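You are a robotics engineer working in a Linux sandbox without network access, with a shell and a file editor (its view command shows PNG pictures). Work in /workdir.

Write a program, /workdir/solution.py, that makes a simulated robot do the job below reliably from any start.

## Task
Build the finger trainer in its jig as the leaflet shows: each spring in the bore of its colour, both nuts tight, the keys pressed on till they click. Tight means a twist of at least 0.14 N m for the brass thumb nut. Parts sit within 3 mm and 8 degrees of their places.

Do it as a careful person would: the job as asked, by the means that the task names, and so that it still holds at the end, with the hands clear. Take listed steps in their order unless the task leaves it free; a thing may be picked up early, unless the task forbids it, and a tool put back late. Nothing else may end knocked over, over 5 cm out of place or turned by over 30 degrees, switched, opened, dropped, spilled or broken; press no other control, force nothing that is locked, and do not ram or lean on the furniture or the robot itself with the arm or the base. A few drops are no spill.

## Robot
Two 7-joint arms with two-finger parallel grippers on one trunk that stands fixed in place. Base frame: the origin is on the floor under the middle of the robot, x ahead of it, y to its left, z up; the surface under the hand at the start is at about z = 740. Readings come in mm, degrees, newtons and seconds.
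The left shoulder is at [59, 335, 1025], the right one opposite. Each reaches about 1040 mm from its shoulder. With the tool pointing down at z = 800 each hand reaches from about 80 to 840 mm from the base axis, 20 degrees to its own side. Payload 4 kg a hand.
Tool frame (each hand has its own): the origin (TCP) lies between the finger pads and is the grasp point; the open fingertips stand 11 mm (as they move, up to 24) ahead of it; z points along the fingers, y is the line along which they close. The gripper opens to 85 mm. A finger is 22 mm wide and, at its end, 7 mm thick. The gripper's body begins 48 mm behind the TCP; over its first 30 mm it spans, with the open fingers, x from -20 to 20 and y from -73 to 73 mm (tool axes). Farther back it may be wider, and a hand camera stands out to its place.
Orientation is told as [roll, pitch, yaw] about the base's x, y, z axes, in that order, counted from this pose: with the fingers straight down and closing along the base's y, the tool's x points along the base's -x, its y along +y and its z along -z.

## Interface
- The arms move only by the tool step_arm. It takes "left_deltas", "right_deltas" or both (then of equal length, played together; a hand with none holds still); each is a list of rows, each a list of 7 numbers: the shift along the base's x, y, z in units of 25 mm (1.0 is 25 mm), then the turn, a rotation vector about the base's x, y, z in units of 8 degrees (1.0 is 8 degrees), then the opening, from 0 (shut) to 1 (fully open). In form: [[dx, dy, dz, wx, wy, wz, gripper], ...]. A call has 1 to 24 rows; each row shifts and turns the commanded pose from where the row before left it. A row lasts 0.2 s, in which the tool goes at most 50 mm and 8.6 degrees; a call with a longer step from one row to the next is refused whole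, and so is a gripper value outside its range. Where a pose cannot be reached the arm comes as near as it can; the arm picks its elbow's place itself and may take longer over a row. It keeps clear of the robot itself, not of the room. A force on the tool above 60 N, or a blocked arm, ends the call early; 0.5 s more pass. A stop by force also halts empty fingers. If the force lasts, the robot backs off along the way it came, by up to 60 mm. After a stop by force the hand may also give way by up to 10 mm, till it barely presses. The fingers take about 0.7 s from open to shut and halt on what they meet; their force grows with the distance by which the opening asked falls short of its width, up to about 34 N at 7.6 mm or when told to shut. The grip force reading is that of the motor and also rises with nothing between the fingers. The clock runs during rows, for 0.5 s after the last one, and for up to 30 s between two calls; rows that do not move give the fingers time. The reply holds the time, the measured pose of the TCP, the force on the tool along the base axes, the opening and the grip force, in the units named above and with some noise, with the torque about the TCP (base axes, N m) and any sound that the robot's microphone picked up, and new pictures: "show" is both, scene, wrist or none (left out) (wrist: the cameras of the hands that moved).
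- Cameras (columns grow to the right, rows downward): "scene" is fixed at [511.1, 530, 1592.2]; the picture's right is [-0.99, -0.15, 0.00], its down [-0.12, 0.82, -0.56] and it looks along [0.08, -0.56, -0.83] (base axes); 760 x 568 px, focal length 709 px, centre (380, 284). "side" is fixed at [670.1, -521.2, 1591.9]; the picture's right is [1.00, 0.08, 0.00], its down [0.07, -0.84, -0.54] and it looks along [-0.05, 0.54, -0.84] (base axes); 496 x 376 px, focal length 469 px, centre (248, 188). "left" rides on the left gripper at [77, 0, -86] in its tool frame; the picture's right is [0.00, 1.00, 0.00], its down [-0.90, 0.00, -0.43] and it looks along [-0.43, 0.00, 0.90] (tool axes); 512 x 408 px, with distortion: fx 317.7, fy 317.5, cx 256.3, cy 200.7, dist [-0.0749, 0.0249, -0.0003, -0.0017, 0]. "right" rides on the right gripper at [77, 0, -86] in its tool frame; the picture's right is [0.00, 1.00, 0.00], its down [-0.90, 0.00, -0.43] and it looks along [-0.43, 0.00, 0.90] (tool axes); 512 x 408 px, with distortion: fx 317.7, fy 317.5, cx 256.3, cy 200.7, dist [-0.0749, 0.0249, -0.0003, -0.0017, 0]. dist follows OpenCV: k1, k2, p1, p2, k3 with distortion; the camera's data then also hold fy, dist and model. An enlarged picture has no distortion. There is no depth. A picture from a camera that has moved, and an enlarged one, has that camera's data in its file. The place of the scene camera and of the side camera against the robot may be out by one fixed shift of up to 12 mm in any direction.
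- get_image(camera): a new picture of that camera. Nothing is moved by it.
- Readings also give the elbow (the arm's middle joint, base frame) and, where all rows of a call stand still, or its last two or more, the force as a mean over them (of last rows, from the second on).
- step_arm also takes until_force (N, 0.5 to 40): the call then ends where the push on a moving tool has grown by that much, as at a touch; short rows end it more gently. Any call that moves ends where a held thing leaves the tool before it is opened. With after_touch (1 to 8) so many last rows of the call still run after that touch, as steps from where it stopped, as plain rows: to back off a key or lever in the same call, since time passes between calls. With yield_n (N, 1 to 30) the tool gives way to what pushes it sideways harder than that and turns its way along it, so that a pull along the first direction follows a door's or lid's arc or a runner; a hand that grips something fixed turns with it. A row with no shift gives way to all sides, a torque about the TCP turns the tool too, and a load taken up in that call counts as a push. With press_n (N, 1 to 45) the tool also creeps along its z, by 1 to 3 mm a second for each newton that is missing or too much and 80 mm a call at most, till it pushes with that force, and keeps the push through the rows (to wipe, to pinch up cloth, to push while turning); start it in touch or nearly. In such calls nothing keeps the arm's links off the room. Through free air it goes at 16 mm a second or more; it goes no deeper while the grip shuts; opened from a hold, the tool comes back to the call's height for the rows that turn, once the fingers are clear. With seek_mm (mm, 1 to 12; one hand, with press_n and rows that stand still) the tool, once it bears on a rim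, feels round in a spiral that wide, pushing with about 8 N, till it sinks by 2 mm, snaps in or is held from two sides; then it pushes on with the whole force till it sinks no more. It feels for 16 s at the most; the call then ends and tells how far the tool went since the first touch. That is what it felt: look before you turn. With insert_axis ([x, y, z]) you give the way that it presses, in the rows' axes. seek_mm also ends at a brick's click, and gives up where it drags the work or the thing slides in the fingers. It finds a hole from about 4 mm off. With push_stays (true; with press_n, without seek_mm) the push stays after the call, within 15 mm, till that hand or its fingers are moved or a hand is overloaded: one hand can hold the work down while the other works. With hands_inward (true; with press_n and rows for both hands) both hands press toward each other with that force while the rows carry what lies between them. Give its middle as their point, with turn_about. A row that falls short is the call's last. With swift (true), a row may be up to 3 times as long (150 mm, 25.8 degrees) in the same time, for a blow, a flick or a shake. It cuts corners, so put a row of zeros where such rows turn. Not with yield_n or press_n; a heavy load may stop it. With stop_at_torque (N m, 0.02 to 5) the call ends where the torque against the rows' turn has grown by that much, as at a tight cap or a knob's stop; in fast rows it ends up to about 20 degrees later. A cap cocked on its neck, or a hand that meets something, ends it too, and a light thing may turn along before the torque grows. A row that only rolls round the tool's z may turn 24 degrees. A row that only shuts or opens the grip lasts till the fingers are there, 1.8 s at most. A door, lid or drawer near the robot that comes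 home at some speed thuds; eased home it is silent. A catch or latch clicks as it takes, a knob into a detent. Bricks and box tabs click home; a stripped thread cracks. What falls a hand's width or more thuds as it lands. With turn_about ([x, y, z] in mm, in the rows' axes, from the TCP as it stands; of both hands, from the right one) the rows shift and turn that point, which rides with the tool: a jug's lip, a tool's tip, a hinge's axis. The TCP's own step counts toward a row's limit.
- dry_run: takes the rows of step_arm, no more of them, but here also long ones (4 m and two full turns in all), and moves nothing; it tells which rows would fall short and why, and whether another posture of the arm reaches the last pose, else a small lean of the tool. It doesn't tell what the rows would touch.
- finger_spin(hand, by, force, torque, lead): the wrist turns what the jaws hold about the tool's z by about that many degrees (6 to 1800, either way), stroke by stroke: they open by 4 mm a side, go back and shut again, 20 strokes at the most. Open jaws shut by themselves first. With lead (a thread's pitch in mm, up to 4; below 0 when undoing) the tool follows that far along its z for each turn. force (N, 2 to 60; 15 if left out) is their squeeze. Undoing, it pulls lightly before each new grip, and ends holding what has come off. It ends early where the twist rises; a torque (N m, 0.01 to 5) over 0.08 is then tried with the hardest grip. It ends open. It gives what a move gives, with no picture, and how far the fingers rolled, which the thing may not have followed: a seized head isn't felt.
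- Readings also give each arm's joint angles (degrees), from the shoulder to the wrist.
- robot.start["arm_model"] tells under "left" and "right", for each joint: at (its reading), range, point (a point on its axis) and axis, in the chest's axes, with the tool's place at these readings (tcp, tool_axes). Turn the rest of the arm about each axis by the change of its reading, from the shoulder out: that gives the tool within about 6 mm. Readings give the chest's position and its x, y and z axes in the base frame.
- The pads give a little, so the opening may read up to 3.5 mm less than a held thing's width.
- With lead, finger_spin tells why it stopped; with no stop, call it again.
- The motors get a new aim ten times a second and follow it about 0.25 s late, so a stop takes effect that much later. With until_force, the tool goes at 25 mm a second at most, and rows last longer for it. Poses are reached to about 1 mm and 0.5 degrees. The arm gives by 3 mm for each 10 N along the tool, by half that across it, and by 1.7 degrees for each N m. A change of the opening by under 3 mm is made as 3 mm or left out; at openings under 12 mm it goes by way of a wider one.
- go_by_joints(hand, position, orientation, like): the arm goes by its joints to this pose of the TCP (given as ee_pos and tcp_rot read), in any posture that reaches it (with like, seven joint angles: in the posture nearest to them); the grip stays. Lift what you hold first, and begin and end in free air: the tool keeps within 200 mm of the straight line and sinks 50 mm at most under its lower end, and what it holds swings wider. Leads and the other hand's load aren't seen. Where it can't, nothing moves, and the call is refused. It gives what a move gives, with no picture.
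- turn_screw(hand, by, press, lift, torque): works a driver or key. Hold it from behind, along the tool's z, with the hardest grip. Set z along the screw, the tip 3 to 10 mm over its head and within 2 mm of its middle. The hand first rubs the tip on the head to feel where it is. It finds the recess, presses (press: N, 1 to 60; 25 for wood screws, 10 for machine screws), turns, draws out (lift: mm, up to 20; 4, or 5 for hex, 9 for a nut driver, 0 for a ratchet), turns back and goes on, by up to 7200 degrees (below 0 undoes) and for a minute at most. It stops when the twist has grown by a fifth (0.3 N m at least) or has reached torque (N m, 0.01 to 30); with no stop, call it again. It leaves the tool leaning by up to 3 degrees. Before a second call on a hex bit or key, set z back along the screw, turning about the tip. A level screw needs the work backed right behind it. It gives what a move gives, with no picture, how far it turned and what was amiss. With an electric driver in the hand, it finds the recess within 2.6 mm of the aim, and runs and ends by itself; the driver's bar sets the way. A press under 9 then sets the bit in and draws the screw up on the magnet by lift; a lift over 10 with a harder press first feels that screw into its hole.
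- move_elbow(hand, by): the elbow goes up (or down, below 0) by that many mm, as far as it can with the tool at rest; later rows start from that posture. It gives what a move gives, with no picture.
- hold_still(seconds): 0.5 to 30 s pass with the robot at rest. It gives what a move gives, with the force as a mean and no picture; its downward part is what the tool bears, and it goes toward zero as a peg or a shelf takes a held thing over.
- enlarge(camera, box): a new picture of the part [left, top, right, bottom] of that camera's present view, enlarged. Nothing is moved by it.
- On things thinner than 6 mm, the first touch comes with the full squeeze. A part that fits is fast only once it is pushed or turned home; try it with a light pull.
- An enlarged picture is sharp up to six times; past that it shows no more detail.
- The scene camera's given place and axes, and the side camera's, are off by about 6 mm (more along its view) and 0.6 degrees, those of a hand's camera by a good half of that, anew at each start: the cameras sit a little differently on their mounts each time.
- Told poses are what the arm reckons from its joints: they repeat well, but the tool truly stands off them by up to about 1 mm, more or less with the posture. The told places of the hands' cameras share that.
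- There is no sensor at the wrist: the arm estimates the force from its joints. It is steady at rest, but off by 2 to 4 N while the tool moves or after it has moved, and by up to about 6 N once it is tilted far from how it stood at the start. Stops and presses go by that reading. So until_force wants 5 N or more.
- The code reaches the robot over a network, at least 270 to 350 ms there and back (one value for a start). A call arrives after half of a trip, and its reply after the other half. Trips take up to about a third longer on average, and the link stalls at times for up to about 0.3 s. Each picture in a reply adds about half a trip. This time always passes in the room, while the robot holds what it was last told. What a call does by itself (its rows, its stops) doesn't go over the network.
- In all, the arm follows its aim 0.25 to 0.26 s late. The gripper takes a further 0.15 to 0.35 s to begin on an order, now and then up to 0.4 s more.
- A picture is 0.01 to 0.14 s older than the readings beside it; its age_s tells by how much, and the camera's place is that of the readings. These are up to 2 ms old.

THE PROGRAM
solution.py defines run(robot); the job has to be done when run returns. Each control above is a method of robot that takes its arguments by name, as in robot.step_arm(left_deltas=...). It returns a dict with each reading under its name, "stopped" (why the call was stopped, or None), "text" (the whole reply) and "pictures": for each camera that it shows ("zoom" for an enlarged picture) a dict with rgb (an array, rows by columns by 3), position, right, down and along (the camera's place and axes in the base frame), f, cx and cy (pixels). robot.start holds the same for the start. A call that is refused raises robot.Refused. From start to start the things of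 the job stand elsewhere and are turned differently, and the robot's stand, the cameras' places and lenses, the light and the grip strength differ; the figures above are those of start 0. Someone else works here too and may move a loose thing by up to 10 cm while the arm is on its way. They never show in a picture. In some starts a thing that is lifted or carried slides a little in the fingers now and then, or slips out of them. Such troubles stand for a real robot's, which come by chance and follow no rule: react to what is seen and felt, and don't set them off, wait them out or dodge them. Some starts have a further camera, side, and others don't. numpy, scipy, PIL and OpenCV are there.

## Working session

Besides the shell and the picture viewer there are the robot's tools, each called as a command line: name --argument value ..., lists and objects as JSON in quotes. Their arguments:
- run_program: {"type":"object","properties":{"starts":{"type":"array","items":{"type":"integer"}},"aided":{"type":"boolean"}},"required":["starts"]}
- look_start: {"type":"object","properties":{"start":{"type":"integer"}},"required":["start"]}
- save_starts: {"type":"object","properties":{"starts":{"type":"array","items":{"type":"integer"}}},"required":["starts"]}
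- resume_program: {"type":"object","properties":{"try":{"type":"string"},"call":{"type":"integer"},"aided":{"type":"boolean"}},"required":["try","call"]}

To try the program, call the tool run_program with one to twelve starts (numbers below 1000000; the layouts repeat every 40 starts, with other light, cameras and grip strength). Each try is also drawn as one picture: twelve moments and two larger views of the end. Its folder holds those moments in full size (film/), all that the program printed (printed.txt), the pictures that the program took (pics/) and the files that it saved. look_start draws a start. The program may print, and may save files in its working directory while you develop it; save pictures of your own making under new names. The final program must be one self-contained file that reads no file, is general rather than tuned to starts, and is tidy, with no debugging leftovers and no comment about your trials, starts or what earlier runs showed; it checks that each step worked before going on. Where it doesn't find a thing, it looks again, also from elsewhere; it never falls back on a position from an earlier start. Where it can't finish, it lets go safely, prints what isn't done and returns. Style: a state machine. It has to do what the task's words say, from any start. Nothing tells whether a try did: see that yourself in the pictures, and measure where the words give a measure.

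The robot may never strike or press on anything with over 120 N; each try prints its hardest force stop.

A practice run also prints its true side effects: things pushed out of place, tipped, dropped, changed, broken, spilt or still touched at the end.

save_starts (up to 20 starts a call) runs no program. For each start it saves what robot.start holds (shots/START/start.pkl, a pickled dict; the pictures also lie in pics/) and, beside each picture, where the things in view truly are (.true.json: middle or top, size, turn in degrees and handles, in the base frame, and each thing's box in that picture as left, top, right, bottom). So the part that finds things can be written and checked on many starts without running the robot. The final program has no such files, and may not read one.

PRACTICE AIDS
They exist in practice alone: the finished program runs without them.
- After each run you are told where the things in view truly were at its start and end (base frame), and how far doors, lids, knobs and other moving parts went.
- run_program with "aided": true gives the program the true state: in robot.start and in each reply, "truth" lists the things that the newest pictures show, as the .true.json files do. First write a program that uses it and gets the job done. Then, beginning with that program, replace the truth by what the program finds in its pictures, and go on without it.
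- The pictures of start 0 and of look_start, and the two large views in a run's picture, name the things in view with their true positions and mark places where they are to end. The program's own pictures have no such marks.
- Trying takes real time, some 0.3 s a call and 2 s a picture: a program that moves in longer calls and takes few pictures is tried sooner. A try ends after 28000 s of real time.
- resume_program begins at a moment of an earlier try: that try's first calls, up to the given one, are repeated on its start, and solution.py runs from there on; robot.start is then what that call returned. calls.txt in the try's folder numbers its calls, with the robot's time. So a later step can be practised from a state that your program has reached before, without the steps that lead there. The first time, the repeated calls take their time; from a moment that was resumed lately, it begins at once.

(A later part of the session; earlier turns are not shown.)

View /workdir/view/a.png

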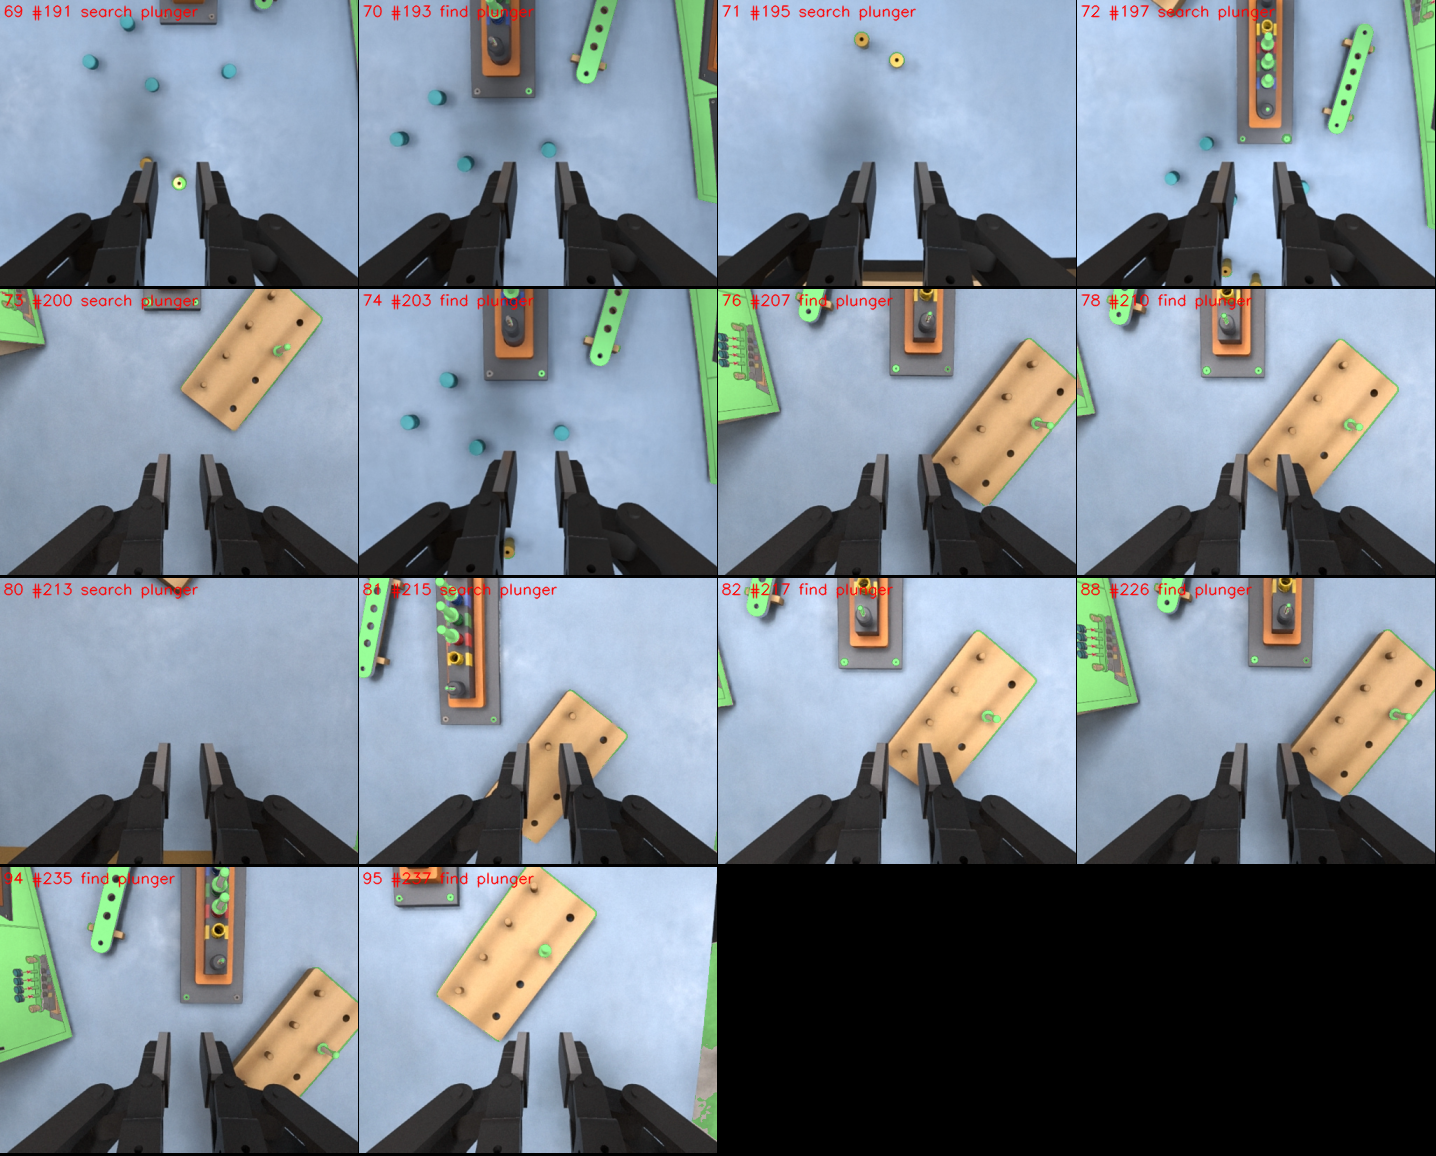

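```bash
cd /workdir; ls; wc -l src/*; cat build.sh; cat src/a_geometry.py
```

```text
build.sh
cat2.py
core.py
cs.py
devlib.py
dl.py
ed.py
exp.py
exp_lib.py
g1.py
g2.py
holds.py
jigs.json
jigs.py
lm.py
mkstate.py
mont.py
montage.py
old
pics
pv.py
reach_plate.py
runs
sf.py
shots
slides.py
solution.py
src
start0
state.py
stats.py
t1.py
t10.py
t11.py
t12.py
t13.py
t14.py
t15.py
t16.py
t17.py
t18.py
t19.py
t2.py
t20.py
t21.py
t22.py
t23.py
t24.py
t25.py
t26.py
t3.py
t4.py
t5.py
t6.py
t7.py
t8.py
t9.py
tr.py
view
vis.py
x_chaos.py
x_drop.py
x_par.py
   129 src/a_geometry.py
   257 src/b_vision.py
   267 src/c_arm.py
   224 src/d_shapes.py
   445 src/e_parts.py
   205 src/f_planning.py
   507 src/g_job.py
   118 src/z_dev.py
  2152 total
#!/bin/bash
# build.sh [extra files]: development build
cat src/[a-y]_*.py src/z_dev.py "$@" > solution.py
cat src/[a-y]_*.py src/z_dev.py > core.py
python3 -c "import solution"
from collections import Counter
from dataclasses import dataclass, replace
from enum import Enum
from functools import cache
from itertools import product
from typing import Callable

import cv2
import numpy as np
from scipy.ndimage import gaussian_filter1d
from scipy.spatial.transform import Rotation

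# ----------------------------------------------------------------------------
# Geometry.  Lengths are in mm, angles in degrees, poses are 4 x 4 matrices.
# ----------------------------------------------------------------------------

X, Y, Z = np.eye(3)
FINGERS_DOWN = np.diag([-1.0, 1.0, -1.0])


def turn(axis, degrees):
    return Rotation.from_rotvec(unit(axis) * degrees, degrees=True).as_matrix()


def turn_vector(matrix):
    return Rotation.from_matrix(matrix).as_rotvec(degrees=True)


def unit(vector):
    vector = np.asarray(vector, float)
    return vector / (np.linalg.norm(vector, axis=-1, keepdims=True) + 1e-12)


def norm(vector):
    return float(np.linalg.norm(vector))


def pose(place=(0, 0, 0), axes=None):
    matrix = np.eye(4)
    matrix[:3, 3] = place
    if axes is not None:
        matrix[:3, :3] = axes
    return matrix


def small_pose(six):
    return pose(six[:3], Rotation.from_rotvec(six[3:], degrees=True).as_matrix())


def step_between(start, end):
    """The shift and the turn vector, in the base's axes, from one pose to another."""
    return np.r_[end[:3, 3] - start[:3, 3], turn_vector(end[:3, :3] @ start[:3, :3].T)]


def stepped(start, step):
    return pose(start[:3, 3] + step[:3], small_pose(step)[:3, :3] @ start[:3, :3])


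def inverse(matrix):
    return np.linalg.inv(matrix)


def apply(matrix, points):
    return np.asarray(points, float) @ matrix[:3, :3].T + matrix[:3, 3]


def apply_each(matrices, points):
    return np.einsum("cij,nj->cni", matrices[:, :3, :3], points) + matrices[:, None, :3, 3]


def place_of(matrix):
    return matrix[:3, 3].copy()


def shifted(matrix, shift):
    return pose(shift) @ matrix


def heading(vector):
    return float(np.degrees(np.arctan2(vector[1], vector[0])))


def wrap(degrees):
    return (degrees + 180.0) % 360.0 - 180.0


def angle_between(a, b):
    return float(np.degrees(np.arccos(np.clip(unit(a) @ unit(b), -1, 1))))


def tilt_of(matrix):
    return angle_between(matrix[:3, 2], Z)


def attitude(yaw, pitch=0.0, roll=0.0):
    """Tool axes.  The pitch, about the closing line, leans the wrist to the camera's side."""
    return turn(Z, yaw) @ turn(X, roll) @ turn(Y, -pitch) @ FINGERS_DOWN


def attitude_angles(axes):
    x, y, z = (axes @ FINGERS_DOWN).T
    return np.degrees([np.arctan2(-y[0], y[1]), np.arctan2(x[2], z[2]), np.arcsin(np.clip(y[2], -1, 1))])


def tool_angles(tool):
    """What a reading calls the orientation of a pose."""
    return Rotation.from_matrix(tool[:3, :3] @ FINGERS_DOWN).as_euler("xyz", degrees=True)


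def corners(where, half_length, half_width, height, foot=0.0):
    return apply(where, list(product((-half_length, half_length), (-half_width, half_width), (foot, height))))


def box_distance(points, where, half_length, half_width, height):
    """How far each point lies outside a box that stands on the table; below 0 inside."""
    local = apply(inverse(where), points)
    beyond = np.stack([abs(local[..., 0]) - half_length, abs(local[..., 1]) - half_width,
                       local[..., 2] - height], -1)
    return np.linalg.norm(np.maximum(beyond, 0), axis=-1) + np.minimum(beyond.max(-1), 0)


def hidden_by(eye, points, where, low, high):
    """Which of the lines of sight from the eye to the points pass through a box."""
    start = apply(inverse(where), eye)
    rays = apply(inverse(where), points) - start
    rays = np.where(np.abs(rays) < 1e-6, 1e-6, rays)
    a, b = (np.array(low) - start) / rays, (np.array(high) - start) / rays
    enter, leave = np.minimum(a, b).max(-1), np.maximum(a, b).min(-1)
    return (enter < leave) & (enter < 1) & (leave > 0)
```

```bash
cd /workdir; cat src/b_vision.py
```

```text
# ----------------------------------------------------------------------------
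# Pictures, and the fitting of outlines to them
# ----------------------------------------------------------------------------

CAMERA_TILT = 25.49
CAMERA_MOUNT = pose([76.76, 0.0, -86.69], turn(Y, -CAMERA_TILT) @ turn(Z, 90))
CAMERA_SIZE = np.array([512.0, 408.0])
PAD_HALF_WIDTH, PAD_LENGTH, PAD_THICKNESS, PAD_RUBBER = 11.0, 37.35, 6.66, 1.64


def fingertip_reach(opening):
    """How far the fingertips stand ahead of the TCP; they swing on links."""
    return float(np.sqrt(57.49 ** 2 - (opening / 2 - 5.5) ** 2) - 33.3)


def finger_boxes(tool, opening):
    """Boxes round the pads and their links, each a pose with two opposite corners."""
    half, tip = opening / 2, fingertip_reach(opening)
    return [(tool, (-x, side * (half + inner), tip - back), (x, side * (half + outer), tip - front))
            for x, inner, outer, back, front in ((11.5, -0.6, 8, 38, -0.3), (8, 7, 19, 38, 8), (15, 1, 30, 70, 38))
            for side in (1, -1)]


# Colours are told against the table's mat, which cancels light and colour cast.
# The arguments are logarithms: red over green, blue over green, and brightness.
COLOURS = {
    "mat": lambda r, b, light: (abs(r - b) < 0.11) & (abs(b) < 0.12),
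    "orange": lambda r, b, light: (r > 0.47) & (b < -0.52) & (light > -0.7),
    "wood": lambda r, b, light: (r > 0.27) & (r < 0.5) & (b < -0.33) & (b > -0.2 - 1.2 * r),
    "white": lambda r, b, light: (r - b > 0.12) & (r - b < 0.54) & (r > 0) & (light > -0.2),
    "brass": lambda r, b, light: COLOURS["yellow"](r, b, light) | ((r - b > 0.2) & (light > 0.35)),
    "teal": lambda r, b, light: (r < -0.27) & (abs(b + 0.07) < 0.2),
    "yellow": lambda r, b, light: (r > 0.1) & (r < 0.48) & (b < -0.24 - 1.2 * r),
    "red": lambda r, b, light: (r > 0.55) & (b > -0.1 - 0.5 * r),
    "green": lambda r, b, light: (r < 0.05) & (b < -0.3),
    "blue": lambda r, b, light: b > 0.14,
}


def told_camera(picture):
    axes = np.stack([picture["right"], picture["down"], picture["along"]], 1)
    return pose(picture["position"], Rotation.from_matrix(axes).as_matrix())


class View:
    """A picture of a hand's camera, with the camera's and the tool's pose."""

    def __init__(self, picture, mount, opening, mat=None, told_mount=CAMERA_MOUNT):
        self.rgb, self.mat = picture["rgb"], mat
        self.focal = np.array([picture["f"], picture.get("fy", picture["f"])], float)
        self.centre = np.array([picture["cx"], picture["cy"]], float) - 0.5
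        self.distortion = np.array(picture.get("dist", np.zeros(5)), float)
        self.tool = told_camera(picture) @ inverse(told_mount)
        self.camera = self.tool @ mount
        self.opening, self.screens = opening, finger_boxes(self.tool, opening)
        self.smooth = cv2.GaussianBlur(self.rgb.astype(np.float32), (0, 0), 1.0)
        self.light = cv2.GaussianBlur((self.rgb.astype(np.float32) / 255) ** 2.2, (0, 0), 1.0)

    @property
    def eye(self):
        return place_of(self.camera)

    def project(self, points):
        seen = apply(inverse(self.camera), points)
        depth = np.maximum(seen[..., 2], 1.0)
        x, y = np.clip(seen[..., 0] / depth, -2, 2), np.clip(seen[..., 1] / depth, -2, 2)
        k1, k2, p1, p2, _ = self.distortion
        r2 = x * x + y * y
        gain = 1 + k1 * r2 + k2 * r2 * r2
        bent = np.stack([x * gain + 2 * p1 * x * y + p2 * (r2 + 2 * x * x),
                         y * gain + p1 * (r2 + 2 * y * y) + 2 * p2 * x * y], -1)
        return self.centre + self.focal * bent

    def point_at(self, pixels, height):
        """Where the rays of these pixels meet the level plane at that height."""
        bent = (np.asarray(pixels, float) - self.centre) / self.focal
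        straight = bent
        for _ in range(4):
            r2 = (straight ** 2).sum(-1, keepdims=True)
            straight = bent / (1 + self.distortion[0] * r2 + self.distortion[1] * r2 * r2)
        rays = np.concatenate([straight, np.ones_like(straight[..., :1])], -1) @ self.camera[:3, :3].T
        return self.eye + rays * (height - self.eye[2]) / np.minimum(rays[..., 2:], -0.05)

    def scale_at(self, point):
        """Pixels for each mm at that point."""
        return self.focal[0] / max(apply(inverse(self.camera), point)[2], 1.0)

    def shows(self, points, margin=4):
        """Which points lie in the picture, and not behind the fingers or what they hold."""
        pixels = self.project(points)
        size = np.array(self.rgb.shape[1::-1])
        inside = ((pixels > margin) & (pixels < size - margin)).all(-1)
        for box in self.screens:
            inside &= ~hidden_by(self.eye, points, *box)
        return inside

    def sample(self, image, pixels):
        """Values of an image of this view at pixels of any shape (..., 2)."""
        flat = pixels.reshape(-1, 2).astype(np.float32)
        rows = -(-len(flat) // 1024)
        padded = np.zeros((rows * 1024, 2), np.float32)
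        padded[:len(flat)] = flat
        values = cv2.remap(image, padded.reshape(rows, 1024, 2), None, cv2.INTER_LINEAR,
                           borderMode=cv2.BORDER_REPLICATE)
        return values.reshape(rows * 1024, -1)[:len(flat)].reshape(pixels.shape[:-1] + image.shape[2:])

    @property
    def free_rows(self):
        """How many of the picture's rows, from its top, are clear of the fingers."""
        corner = apply(self.tool, [PAD_HALF_WIDTH, 0, fingertip_reach(self.opening)])
        return int(np.clip(self.project(corner)[1] - 5, 1, len(self.rgb)))

    def mat_colour(self):
        tones = np.log(self.smooth[:self.free_rows:2, ::2].reshape(-1, 3) + 4)
        blueness = tones[:, 2] - tones[:, 0]
        return np.median(tones[abs(blueness - np.percentile(blueness, 70)) < 0.1], 0)

    def is_colour(self, name, values):
        red, green, blue = np.moveaxis(np.log(values + 4) - self.mat, -1, 0)
        return COLOURS[name](red - green, blue - green, green)

    def mask(self, name):
        return self.is_colour(name, self.smooth)

    def share(self, name, points):
        """The share of the points in view that have this colour."""
        points = points[self.shows(points, 1)]
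        if len(points) == 0:
            return 0.0
        return float(self.is_colour(name, self.sample(self.smooth, self.project(points))).mean())

    def covered_by(self, points, margin=0.0):
        """A mask of the pixels that the points' hull takes up, widened by a margin in mm."""
        hull = cv2.convexHull(np.round(self.project(points)).astype(np.int32))
        mask = np.zeros(self.rgb.shape[:2], np.uint8)
        cv2.fillConvexPoly(mask, hull, 1)
        cv2.polylines(mask, [hull], True, 1, 1 + int(2 * margin * self.scale_at(points.mean(0))))
        return mask > 0


def line(start, end, count):
    """Points of an edge, each with the edge's direction: an array (count, 2, 3)."""
    start, end = np.array(start, float), np.array(end, float)
    along = (np.arange(count)[:, None] + 0.5) / count
    return np.stack([start + (end - start) * along, np.tile(unit(end - start), (count, 1))], 1)


def arc(centre, radius, count, middle=0.0, half_span=180.0):
    angles = np.radians(middle + half_span * (2 * (np.arange(count) + 0.5) / count - 1))
    cos, sin, flat = np.cos(angles), np.sin(angles), np.zeros(count)
    return np.stack([np.array(centre, float) + radius * np.stack([cos, sin, flat], 1),
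                     np.stack([-sin, cos, flat], 1)], 1)


def edges_in_view(view, outline, where):
    """The outline's points in the part's own axes that this view can show."""
    edges = np.concatenate(outline(apply(inverse(where), view.eye)))
    return edges[view.shows(apply(where, edges[:, 0]))]


def pixel_normals(view, edges, where):
    pixels = view.project(apply(where, edges[:, 0]))
    along = unit(view.project(apply(where, edges[:, 0] + 0.1 * edges[:, 1])) - pixels)
    return pixels, np.stack([along[:, 1], -along[:, 0]], 1)


def nearest_edges(view, pixels, normals, reach):
    """For each pixel, the strongest edge within reach along its normal."""
    reach = max(3, int(reach))
    steps = np.arange(-reach - 3, reach + 4)
    along = np.stack([-normals[:, 1], normals[:, 0]], 1)
    grid = (pixels[:, None, None] + normals[:, None, None] * steps[None, :, None, None]
            + along[:, None, None] * np.arange(-2, 3)[None, None, :, None])
    profile = view.sample(view.light, grid).mean(2)
    slope = np.linalg.norm(gaussian_filter1d(profile, 1.0, axis=1, order=1), axis=2)
    contrast = 116 * slope / (gaussian_filter1d(profile.mean(2), 2.0, axis=1) + 0.004) ** 0.55
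    merit = np.sqrt(contrast) * np.exp(-0.5 * (steps / reach) ** 2)
    merit[:, 1:-1] *= (slope[:, 1:-1] >= slope[:, 2:]) & (slope[:, 1:-1] >= slope[:, :-2])
    merit[:, :3] = merit[:, -3:] = 0
    rows, best = np.arange(len(pixels)), merit.argmax(1).clip(1, len(steps) - 2)
    before, peak, after = (slope[rows, best + k] for k in (-1, 0, 1))
    offset = steps[best] + np.clip(0.5 * (before - after) / (before - 2 * peak + after - 1e-12), -1, 1)
    return pixels + normals * offset[:, None], (merit[rows, best] > 0) & (contrast[rows, best] > 1.0)


def best_match(view, outline, guess, candidates, slack=0.35):
    """Of the candidate poses, the one whose outline lies best on the picture's edges."""
    edges = edges_in_view(view, outline, guess)
    if len(edges) < 8:
        return guess
    blur = max(1.0, slack * view.scale_at(place_of(guess)))
    tone = cv2.GaussianBlur(view.smooth, (0, 0), blur)
    slopes = [cv2.Sobel(tone, cv2.CV_32F, *order) * blur / 8 for order in ((1, 0), (0, 1))]
    _, normals = pixel_normals(view, edges, guess)
    pixels = view.project(apply_each(candidates, edges[:, 0]))
    gx, gy = (view.sample(slope, pixels) for slope in slopes)
    across = np.linalg.norm(gx * normals[:, :1] + gy * normals[:, 1:], axis=-1)
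    along = np.linalg.norm(gx * normals[:, 1:] - gy * normals[:, :1], axis=-1)
    merit = np.maximum(across - along, 0) / (across + 6.0)
    return candidates[merit.mean(1).argmax()]


def pose_grid(guess, pivot, *ranges):
    """Poses round a guess; each range is (which of the six freedoms, reach, step)."""
    axes = [np.arange(-round(reach / step), round(reach / step) + 1) * step for _, reach, step in ranges]
    mesh = np.stack(np.meshgrid(*axes, indexing="ij"), -1).reshape(-1, len(ranges))
    six = np.zeros((len(mesh), 6))
    six[:, [freedom for freedom, _, _ in ranges]] = mesh
    moves = np.tile(np.eye(4), (len(mesh), 1, 1))
    moves[:, :3, 3] = six[:, :3]
    moves[:, :3, :3] = Rotation.from_rotvec(six[:, 3:], degrees=True).as_matrix()
    return pivot @ moves @ inverse(pivot) @ guess


def fit_outline(sightings, guess, spread, pivot=None, reaches=(1.2, 0.8, 0.5, 0.4)):
    """Refines a pose so that outlines lie on the edges of their pictures.

    sightings are pairs of a view and an outline.  spread tells how far the pose
    may be off, as three shifts and three turns in the pivot's axes.  Returns
    the pose and the share of the outline that found its edge.
    """
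    pivot = guess if pivot is None else pivot
    stiffness = 1 / np.maximum(np.asarray(spread, float), 1e-3) ** 2
    six = np.zeros(6)

    def moved(by):
        return pivot @ small_pose(by) @ inverse(pivot) @ guess

    for reach in reaches:
        pairs, total = [], 0
        for view, outline in sightings:
            edges = edges_in_view(view, outline, moved(six))
            if len(edges) == 0:
                continue
            scale = view.scale_at(apply(moved(six), edges[:, 0].mean(0)))
            pixels, normals = pixel_normals(view, edges, moved(six))
            found, good = nearest_edges(view, pixels, normals, reach * scale)
            pairs.append((view, edges[good, 0], found[good], normals[good] / scale))
            close = max(0.25, 0.9 / scale)
            total += len(edges)
        if sum(len(points) for _, points, _, _ in pairs) < 8:
            return guess, 0.0

        def misses(by):
            where = moved(by)
            return np.concatenate([((view.project(apply(where, points)) - found) * normals).sum(1)
                                   for view, points, found, normals in pairs])

        for width in (reach / 2, reach / 3, reach / 3):
            miss = misses(six)
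            slope = np.stack([(misses(six + 1e-3 * step) - miss) / 1e-3 for step in np.eye(6)], 1)
            weight = 1 / (1 + (miss / width) ** 2) ** 2 / 0.2 ** 2
            six = six - np.linalg.solve(slope.T @ (slope * weight[:, None]) + np.diag(stiffness),
                                        slope.T @ (weight * miss) + stiffness * six)
    return moved(six), float((np.abs(misses(six)) < close).sum() / total)
```

```bash
cd /workdir; cat src/c_arm.py
```

```text
# ----------------------------------------------------------------------------
# An arm with its gripper and its camera
# ----------------------------------------------------------------------------

FULL_OPENING = 85.0
WRIST_TO_TCP = 309.5
EASY_REACH, FULL_REACH = 714.0, 726.0
WORK_PITCH, EASY_PITCHES, STEEP_PITCHES = -18.0, (-39.0, 9.0), (-61.0, 38.0)
STILL = np.zeros(6)


def finger_outline(opening):
    """The edges of both pads as their camera sees them, in the tool's axes."""
    half, tip, x = opening / 2, fingertip_reach(opening), PAD_HALF_WIDTH
    root, corner = tip - PAD_LENGTH, tip - 3.5
    edges = []
    for side in (1, -1):
        face, rubber, back = (side * (half + depth) for depth in (0.05, PAD_RUBBER, PAD_THICKNESS))
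        edges += [line((x, back, tip - 5), (x, back, root + 2), 14),
                  line((x, rubber, tip - 5), (x, rubber, root + 2), 10),
                  line((-x, face, tip - 6), (-x, face, root + 2), 14),
                  line((-5, face, tip), (5, face, tip), 6),
                  line((x, rubber, corner), (x, back - side, corner), 7),
                  line((x, rubber + side, root), (x, back - side, root), 5)]
    return lambda eye: edges


@cache
def hand_points(opening):
    """Points on the skin of the fingers, the gripper's body and the camera, in the tool's axes."""
    half, tip = opening / 2, fingertip_reach(opening)
    points = []
    for back in (0, 5, 12, 20, 30, 40, 50, 60, 72, 84, 96):
        outer = min(half + 7 + 0.46 * max(back - 4, 0), 73)
        thick = PAD_HALF_WIDTH if back < 40 else 20
        points += [(x * thick, side * y, tip - back) for x in (-1, -0.5, 0, 0.5, 1) for side in (1, -1)
                   for y in (half, (half + outer) / 2, outer)]
    points += [point for z in (-92, -120, -150) for point in arc((0, 0, z), 43, 16)[:, 0]]
    return np.concatenate([points, corners(CAMERA_MOUNT, 15, 15, 0, -30)])


class Arm:
    def __init__(self, rig, name):
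        self.rig, self.name = rig, name
        self.side = 1 if name == "left" else -1
        self.lens, self.mat = rig.robot.start["pictures"][name], None
        self.offset = np.zeros(3)       # from the told TCP to the one that goes with the pictures
        self.mount = self.told_mount = inverse(self.tool) @ told_camera(self.lens)
        self.asked_opening = min(FULL_OPENING, self.read("grip_width"))
        model = rig.robot.start["arm_model"][name]
        self.shoulder = np.array(model["point"][1]) + rig.robot.start["chest position"]
        self.first_joints = self.read("joint angles")
        self.aim, self.free_moves = self.tool, 0

    # Readings

    def read(self, what):
        value = self.rig.readings[f"{self.name}_{what}"]
        return np.array(value, float) if isinstance(value, (list, tuple)) else value

    @property
    def tool(self):
        axes = Rotation.from_euler("xyz", self.read("tcp_rot"), degrees=True).as_matrix()
        return pose(self.read("ee_pos") + self.offset, axes @ FINGERS_DOWN)

    @property
    def opening(self):
        return self.read("grip_width")

    # Reach

    def to_wrist(self, tool):
        return apply(tool, [0, 0, -WRIST_TO_TCP]) - self.shoulder

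    def stretch(self, tool):
        return norm(self.to_wrist(tool))

    def twist(self, tool):
        """About how far the last joint stands from its middle at that pose."""
        return wrap(attitude_angles(tool[:3, :3])[0] - heading(self.to_wrist(tool)) - 180)

    def can_lean(self, tool):
        """The tool can lean far only with its camera toward the other arm."""
        yaw, pitch, roll = attitude_angles(tool[:3, :3])
        low, high = STEEP_PITCHES if abs(wrap(yaw - 90 * self.side)) < 25 else EASY_PITCHES
        return low < pitch < high and abs(roll) < 50

    def reaches(self, tool):
        return self.stretch(tool) < FULL_REACH and abs(self.twist(tool)) < 152 and self.can_lean(tool)

    def drawn_in(self, tool, reach=EASY_REACH):
        """The pose, shifted level toward the shoulder as far as the reach demands."""
        wrist = self.to_wrist(tool)
        excess = norm(wrist[:2]) - np.sqrt(max(reach ** 2 - wrist[2] ** 2, 0))
        return shifted(tool, -unit(wrist * [1, 1, 0]) * max(excess, 0))

    # Motion

    def play(self, steps, loaded=False, **options):
        """Plays steps (a shift and a turn vector each); tells why it was stopped, or None.

        loaded says that the tool bears on something, and so stays behind its aim.
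        """
        for first in range(0, len(steps), 24):
            batch = steps[first:first + 24]
            rows = [[*map(float, step / [25, 25, 25, 8, 8, 8]), self.asked_opening / FULL_OPENING] for step in batch]
            stopped = self.rig.call("step_arm", **{f"{self.name}_deltas": rows}, **options)
            for step in batch:
                self.aim = stepped(self.aim, step)
            if "show" in options:
                self.agree_with_camera()
            if stopped or not loaded:
                self.follow_aim(afresh=bool(stopped) or "press_n" in options)
            if stopped:
                return stopped
        return None

    def agree_with_camera(self):
        """Takes up the small gap between the told places of the tool and of its camera."""
        told = told_camera(self.rig.readings["pictures"][self.name]) @ inverse(self.told_mount)
        gap = place_of(told) - place_of(self.tool)
        self.offset, self.aim = self.offset + gap, shifted(self.aim, gap)

    def follow_aim(self, afresh):
        """Keeps track of the commanded pose, round which the readings scatter."""
        gap = step_between(self.aim, self.tool)
        self.free_moves = 0 if afresh or abs(gap).max() > 2 else self.free_moves + 1
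        self.aim = stepped(self.aim, gap / min(self.free_moves + 1, 5))

    def steps_to(self, poses, speed):
        steps, here, start = [], self.aim, attitude_angles(self.aim[:3, :3])
        wound = self.side * (160 - self.read("joint angles")[6])
        start[0] = wound + wrap(start[0] - wound)
        for goal in poses:
            end = attitude_angles(goal[:3, :3])
            end[0] = heading(self.to_wrist(goal)) + self.side * 180 + self.twist(goal)
            origin, way = place_of(here), place_of(goal) - place_of(here)
            count = int(np.ceil(max(norm(way) / (speed * 0.2), np.abs(end - start).sum() / 8.0, 1)))
            for share in np.arange(1, count + 1) / count:
                then = pose(origin + share * way, attitude(*(start + share * (end - start))))
                then = self.drawn_in(then, FULL_REACH + 2)
                steps.append(step_between(here, then))
                here = then
            start = end
        return steps

    def go(self, *poses, speed=170.0, rest=0, **options):
        """Goes in straight lines through the poses, at a speed in mm a second."""
        return self.play(self.steps_to(poses, speed) + [STILL] * rest, **options)

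    def shift(self, by, speed=60.0, rest=0, **options):
        count = int(np.ceil(max(norm(by) / (speed * 0.2), 1)))
        return self.play([np.r_[by, 0, 0, 0] / count] * count + [STILL] * rest, **options)

    def travel(self, goal, height, **options):
        """Goes up to a height, across with the tool leaning little, and down to the goal."""
        ways = []
        for end in (self.aim, goal):
            over = shifted(end, Z * max(height - end[2, 3], 0))
            yaw, pitch, roll = attitude_angles(end[:3, :3])
            way = [over] if end[2, 3] < height - 1 else []
            if not EASY_PITCHES[0] < pitch < EASY_PITCHES[1]:
                way.append(pose(place_of(over), attitude(yaw, np.clip(pitch, *EASY_PITCHES), roll)))
            ways.append([self.drawn_in(tool) for tool in way])
        return self.go(*ways[0], *ways[1][::-1], goal, rest=1, **options)

    @property
    def wrist_flipped(self):
        joints = self.read("joint angles")
        return abs(joints[4]) > 100 or joints[5] < 0

    def unflip(self, goal):
        """Goes by the joints to a pose in free air, in the posture that the arm had at first."""
        self.rig.call("go_by_joints", hand=self.name, position=place_of(goal).tolist(),
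                      orientation=tool_angles(goal).tolist(), like=self.first_joints.tolist())
        self.follow_aim(afresh=True)

    def miss(self, goal):
        """How far the fingertips are from where a pose would have them."""
        tip = Z * fingertip_reach(self.opening)
        return apply(self.tool, tip) - apply(goal, tip)

    def settle(self, goal, speed=70.0, within=0.35):
        """Goes to a pose, and corrects till the fingertips are close to it in the level."""
        stopped = self.go(goal, speed=speed, rest=1)
        for _ in range(3):
            miss = self.miss(goal)
            if stopped or norm(miss[:2]) < within:
                break
            stopped = self.play([np.r_[-0.7 * miss, 0, 0, 0]])
        return stopped

    def grip(self, opening):
        self.asked_opening = float(np.clip(opening, 0, FULL_OPENING))
        return self.play([STILL])

    def spin(self, degrees, lead, force, torque):
        """Turns what is between the jaws, stroke by stroke; tells why it stopped, or None."""
        stopped = self.rig.call("finger_spin", hand=self.name, by=degrees, lead=lead, force=force, torque=torque)
        self.asked_opening = self.opening
        self.follow_aim(afresh=True)
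        return stopped

    # Camera

    def over(self, eye, axes=None):
        """The tool's pose that brings the camera to a place, or as near as the arm reaches."""
        axes = attitude(90 * self.side, WORK_PITCH) if axes is None else axes
        return self.drawn_in(pose(eye - axes @ place_of(self.mount), axes))

    def view(self, picture):
        return View(picture, self.mount, self.opening, self.mat, self.told_mount)

    def look(self):
        """A whole picture; it has to show mostly the mat, which sets the colours."""
        view = self.view(self.rig.robot.get_image(camera=self.name)["pictures"][self.name])
        view.mat = self.mat = view.mat_colour()
        return view

    def look_at(self, points, margin=0.0):
        """An enlarged picture that holds the points, with a margin in mm."""
        seen = apply(inverse(self.tool @ self.mount), np.reshape(points, (-1, 3)))
        depth = np.maximum(seen[:, 2:], 20.0)
        pixels = self.lens["f"] * seen[:, :2] / depth + [self.lens["cx"], self.lens["cy"]]
        rim = self.lens["f"] * margin / depth
        low, high = (pixels - rim).min(0), (pixels + rim).max(0)
        half = np.clip(((high - low) / CAMERA_SIZE).max(), 1 / 6, 0.98) * CAMERA_SIZE / 2
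        middle = np.clip((low + high) / 2, half, CAMERA_SIZE - half)
        box = [int(round(edge)) for edge in np.r_[middle - half, middle + half]]
        return self.view(self.rig.robot.enlarge(camera=self.name, box=box)["pictures"]["zoom"])

    def calibrate(self):
        """Finds how the camera sits on its mount from the fingers; tells if that worked."""
        views = []
        for opening, sides in ((FULL_OPENING, [(1,), (-1,)]), (22.0, [(1, -1)])):
            self.grip(opening)
            tip = fingertip_reach(opening)
            for shown in sides:
                pads = list(product((-PAD_HALF_WIDTH, PAD_HALF_WIDTH), np.multiply(shown, opening / 2 + 4),
                                    (tip, tip - 34)))
                views.append(self.look_at(apply(self.tool, pads), 9))
        sightings = [(view, finger_outline(view.opening)) for view in views]
        for view in views:
            view.camera, view.screens = self.told_mount, []
        grid = pose_grid(np.eye(4), self.told_mount, (0, 10, 0.5), (1, 10, 0.5), (2, 15, 2.5))
        fingers, quality = fit_outline(sightings, best_match(*sightings[-1], np.eye(4), grid),
                                       [5, 5, 5, 0.5, 0.5, 0.5], self.told_mount, (1.5, 1.2, 0.8, 0.5, 0.4, 0.3))
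        self.mount = inverse(fingers) @ self.told_mount
        return quality > 0.75


class Rig:
    """The robot with its newest readings."""

    def __init__(self, robot):
        self.robot = robot
        self.readings = robot.start
        self.clicked = False
        self.arms = self.left, self.right = Arm(self, "left"), Arm(self, "right")

    def call(self, control, **arguments):
        self.readings = getattr(self.robot, control)(**arguments)
        sounds = [row for row in self.readings["text"].splitlines() if row.startswith("heard")]
        self.clicked |= any("snap" in sound or "click" in sound for sound in sounds)
        return self.readings["stopped"]
```

```bash
cd /workdir; cat src/d_shapes.py
```

```text
# ----------------------------------------------------------------------------
# The parts' shapes.  Each has its origin in the middle of its foot and z up;
# the x of the long ones points to the round end.  The jig's origin is on the
# floor of its pocket.  An outline gives the edges that show from a place.
# ----------------------------------------------------------------------------

JIG_FLOOR, JIG_DEPTH = 10.0, 14.0
JIG_BASE, JIG_BLOCK = (115.0, 40.0, 0.0), (90.0, 22.0, JIG_DEPTH)
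FRAME_HEIGHT, POST_TOP, STUD_TOP, STUD_X = 34.0, 53.0, 70.0, 66.0
BORES = {"yellow": -33.0, "red": -11.0, "green": 11.0, "blue": 33.0}
PLATE_THICKNESS, PLATE_RADIUS = 6.0, 11.88
TRAY_HEIGHT = 16.0
TRAINER = (78.0, 12.0, 88.0)


def rim(eye, radius, z, count, far=False, half_span=75.0, x=0.0):
    """The stretch of a level circle that faces the eye, or lies away from it."""
    return arc((x, 0, z), radius, count, heading(eye - x * X) + 180 * far, half_span)


def flanks(eye, radius, low, high, count, x=0.0):
    """The two lines at which an upright cylinder ends as seen from the eye."""
    distance = norm((eye - x * X)[:2])
    if distance < 1.5 * radius:
        return []
    spots = [x * X + turn(Z, heading(eye - x * X) + side * np.degrees(np.arccos(radius / distance))) @ X * radius
             for side in (1, -1)]
    return [line(spot + low * Z, spot + high * Z, count) for spot in spots]


def jig_outline(eye):
    z = JIG_DEPTH
    edges = [line((-78.65, -10, z), (-78.65, 10, z), 8), arc((STUD_X, 0, z), 12.65, 12, 0, 85)]
    for side in (1, -1):
        edges += [line((-84, side * 22, z), (84, side * 22, z), 20),
                  line((side * 90, -16, z), (side * 90, 16, z), 10),
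                  line((-75, side * 12.65, z), (64, side * 12.65, z), 20)]
    return edges


def label_outline(x):
    """The coloured strips on either side of a bore."""
    z, edges = FRAME_HEIGHT + 0.2, []
    for side in (1, -1):
        edges.append(line((x - 6, side * 8.5, z), (x + 6, side * 8.5, z), 4))
        edges += [line((x + end, side * 9, z), (x + end, side * 12, z), 1) for end in (7, -7)]
    return edges


def bore_outline(eye, x=0.0):
    return [arc((x, 0, FRAME_HEIGHT), 6.92, 16), *label_outline(x)]


def post_outline(eye, x):
    return [*flanks(eye, 2.45, POST_TOP + 8, STUD_TOP - 2, 4, x), rim(eye, 8.0, POST_TOP - 1.5, 8, far=True, x=x)]


def frame_top_outline(eye, bore=bore_outline):
    z, far = FRAME_HEIGHT, -12 * np.sign(eye[1])
    edges = [line((-78, -11, z), (-78, 11, z), 6)]
    for x in BORES.values():
        edges += bore(eye, x)
    for side in (1, -1):
        edges += [line((side * 42, far, z), (side * 58, far, z), 5), *post_outline(eye, side * STUD_X)]
    return edges


def side_label_outline(eye):
    """The coloured patches on the frame's side, where that side shows."""
    near, z, edges = 12.2 * np.sign(eye[1]), FRAME_HEIGHT, []
    for x in BORES.values():
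        edges += [line((x - 6, near, z - 12), (x + 6, near, z - 12), 4)]
        edges += [line((x + end, near, z - 11), (x + end, near, z - 1), 3) for end in (7, -7)]
    return edges if abs(eye[1]) > 45 else []


def frame_outline(eye):
    near = 12.2 * np.sign(eye[1])
    foot = [line((-70, near, 0), (60, near, 0), 20)] if abs(eye[1]) > 30 else []
    return frame_top_outline(eye) + side_label_outline(eye) + foot


def filled_frame_outline(eye):
    """The frame with springs and plungers in it, which hide the bores and the far strips."""
    sides = (1, -1) if abs(eye[1]) < 25 else (np.sign(eye[1]),)
    edges = side_label_outline(eye)
    for x in BORES.values():
        edges += [line((x + end, side * 9, FRAME_HEIGHT), (x + end, side * 12, FRAME_HEIGHT), 2)
                  for side in sides for end in (7, -7)]
        edges.append(rim(eye, 4.0, 76.5, 6, far=True, half_span=90, x=x))
    for x in (STUD_X, -STUD_X):
        edges += [arc((x, 0, STUD_TOP - 0.5), 2.2, 10), *flanks(eye, 2.45, POST_TOP + 3, STUD_TOP - 2, 4, x)]
    return edges


def built_outline(eye):
    """The frame with the plate on it, from one side."""
    near, top = PLATE_RADIUS * np.sign(eye[1]), POST_TOP + PLATE_THICKNESS
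    return [*side_label_outline(eye), line((-62, near, POST_TOP), (62, near, POST_TOP), 30),
            *(line((side * 46, -near, top), (side * 55, -near, top), 5) for side in (1, -1))]


def plate_edge_outline(eye):
    z, edges = PLATE_THICKNESS, []
    for side in (1, -1):
        edges += [line((-62, side * PLATE_RADIUS, z), (62, side * PLATE_RADIUS, z), 24),
                  arc((side * STUD_X, 0, z), PLATE_RADIUS, 12, 90 - side * 90, 70)]
    return edges


def plate_outline(eye):
    holes = [arc((x, 0, PLATE_THICKNESS), 4.78, 14) for x in BORES.values()]
    holes += [arc((side * STUD_X, 0, PLATE_THICKNESS), 3.15, 10) for side in (1, -1)]
    return holes + plate_edge_outline(eye)


def stud_outline(eye):
    """A stud as it stands out of the plate; the origin is that of the frame, under the stud."""
    plate_top = POST_TOP + PLATE_THICKNESS
    return [rim(eye, 2.45, STUD_TOP - 0.8, 10, far=True, half_span=90),
            *flanks(eye, 2.45, plate_top + 2, STUD_TOP - 1, 5), rim(eye, 3.15, plate_top, 8)]


def spring_top_outline(eye):
    return [rim(eye, 6.35, 39.2, 16, far=True, half_span=100), arc((0, 0, 39.2), 4.85, 16)]


def spring_outline(eye):
    return [*spring_top_outline(eye), rim(eye, 6.35, 0.8, 14), *flanks(eye, 6.2, 3, 37, 8)]


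def plunger_top_outline(eye):
    return [arc((0, 0, 42), 2.5, 12), arc((0, 0, 40.5), 4.0, 16), *flanks(eye, 4.0, 26, 39, 4)]


def plunger_outline(eye):
    return [*plunger_top_outline(eye), rim(eye, 7.45, 13.2, 18, half_span=95)]


def nut_top_outline(eye):
    return [arc((0, 0, 24), 9.0, 24), arc((0, 0, 24), 2.8, 14)]


def nut_outline(eye):
    return [*nut_top_outline(eye), rim(eye, 7.0, 0.3, 8, half_span=50)]


def key_outline(eye):
    return [rim(eye, 9.5, 13.0, 18, far=True, half_span=85), rim(eye, 9.5, 0.4, 18, half_span=80),
            *flanks(eye, 9.5, 1, 12, 4)]


@dataclass(frozen=True, eq=False)
class Body:
    """A part's shape as it is known whichever way it lies."""
    outline: Callable
    skin: dict          # for each colour, points with the way they face (zero: every way)
    rests: dict         # the tilts at which it may rest on the table, each with its middle's height
    hinge: np.ndarray   # the one of its axes that stays level as it tips over
    coiled: bool = False    # its ends are alike, and its broken edges tell less than how it fills its colour


def facing(points, way=(0, 0, 0)):
    return np.stack([points, np.tile(way, (len(points), 1))], 1)


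def spots(xs, ys, z):
    return np.array(list(product(xs, ys, np.atleast_1d(z))), float)


def ring(radius, z, count=12):
    return arc((0, 0, z), radius, count)[:, 0]


def turned_body(colour, rests, profile, coiled=False):
    """A round part, from its radii and heights from foot to top."""
    radii, heights = np.array(profile, float).T
    barrels = [(r, z, z2) for (r, z), (r2, z2) in zip(profile, profile[1:]) if r == r2]

    def outline(eye):
        edges = [arc((0, 0, z), r, int(2.5 * r) + 8) for r, z in profile]
        for r, low, high in barrels:
            edges += flanks(eye, r, low + 0.5, high - 0.5, int((high - low) / 2) + 1)
        edges = np.concatenate(edges)
        rays = edges[:, :1] + unit(eye - edges[:, :1]) * np.arange(0.5, 45, 0.5)[:, None]
        inside = np.hypot(rays[..., 0], rays[..., 1]) < np.interp(rays[..., 2], heights, radii, 0, 0) - 0.1
        return [edges[~inside.any(1)]]

    skin = np.concatenate([ring(r - 0.3, z, 8) for r, low, high in barrels for z in (low, high)])
    return Body(outline, {colour: facing(skin)}, rests, Y, coiled)


def tipped_frame_outline(eye):
    near, way = 12.1 * np.sign(eye[1]), unit(eye - FRAME_HEIGHT * Z)
    edges = []
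    for x in (STUD_X, -STUD_X):
        edges += flanks(eye, 8.0, FRAME_HEIGHT + 6, POST_TOP - 2, 4, x) + flanks(eye, 2.45, POST_TOP + 5, STUD_TOP, 4, x)
    if way[2] > 0.2:
        edges += [edge for x in BORES.values() for edge in bore_outline(eye, x)]
    if abs(way[1]) > 0.2:
        edges += [*side_label_outline(eye), line((-76, near, 0), (64, near, 0), 20), line((-78, near, 1), (-78, near, 33), 6)]
    if abs(way[1]) > 0.2 and way[2] < 0.2:
        edges.append(line((-52, near, FRAME_HEIGHT), (52, near, FRAME_HEIGHT), 16))
    return edges


def label_skin(x):
    xs = (x - 6, x + 6)
    return np.concatenate([facing(spots(xs, (-11.5, 11.5), FRAME_HEIGHT), Z),
                           *(facing(spots(xs, (side * 12.2,), (23, 33)), side * Y) for side in (1, -1))])


FRAME_BODY = Body(tipped_frame_outline, {colour: label_skin(x) for colour, x in BORES.items()},
                  {0: 35, 90: 12, -90: 12}, X)
PLATE_SKIN = np.r_[spots(np.linspace(-66, 66, 9), (-11.5, 11.5), 6), spots((-77, 77), (0,), 6)]
PLATE_BODY = Body(plate_outline, {"white": facing(PLATE_SKIN)}, {0: 3}, Y)
SPRING_BODIES = {colour: turned_body(colour, {0: 20, 90: 6.4}, ((4.85, 0), (6.35, 0), (6.35, 40), (4.85, 40)), True)
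                 for colour in BORES}
PLUNGER_BODY = turned_body("white", {0: 21, 97: 6.6}, ((3, 0), (4.5, 1.5), (4.5, 12), (7.45, 13.2), (7.45, 14.8),
                                                       (4, 16), (4, 40.5), (2.5, 42)))
NUT_BODY = turned_body("brass", {0: 12, 90: 9, 180: 12}, ((2.8, 0), (7, 0), (7, 12), (9, 12), (9, 24), (2.8, 24)))
KEY_BODY = turned_body("teal", {0: 7, 90: 9.5, 180: 7}, ((4, 0), (9.5, 0), (9.5, 8), (9.5, 13), (8.5, 14)))
```

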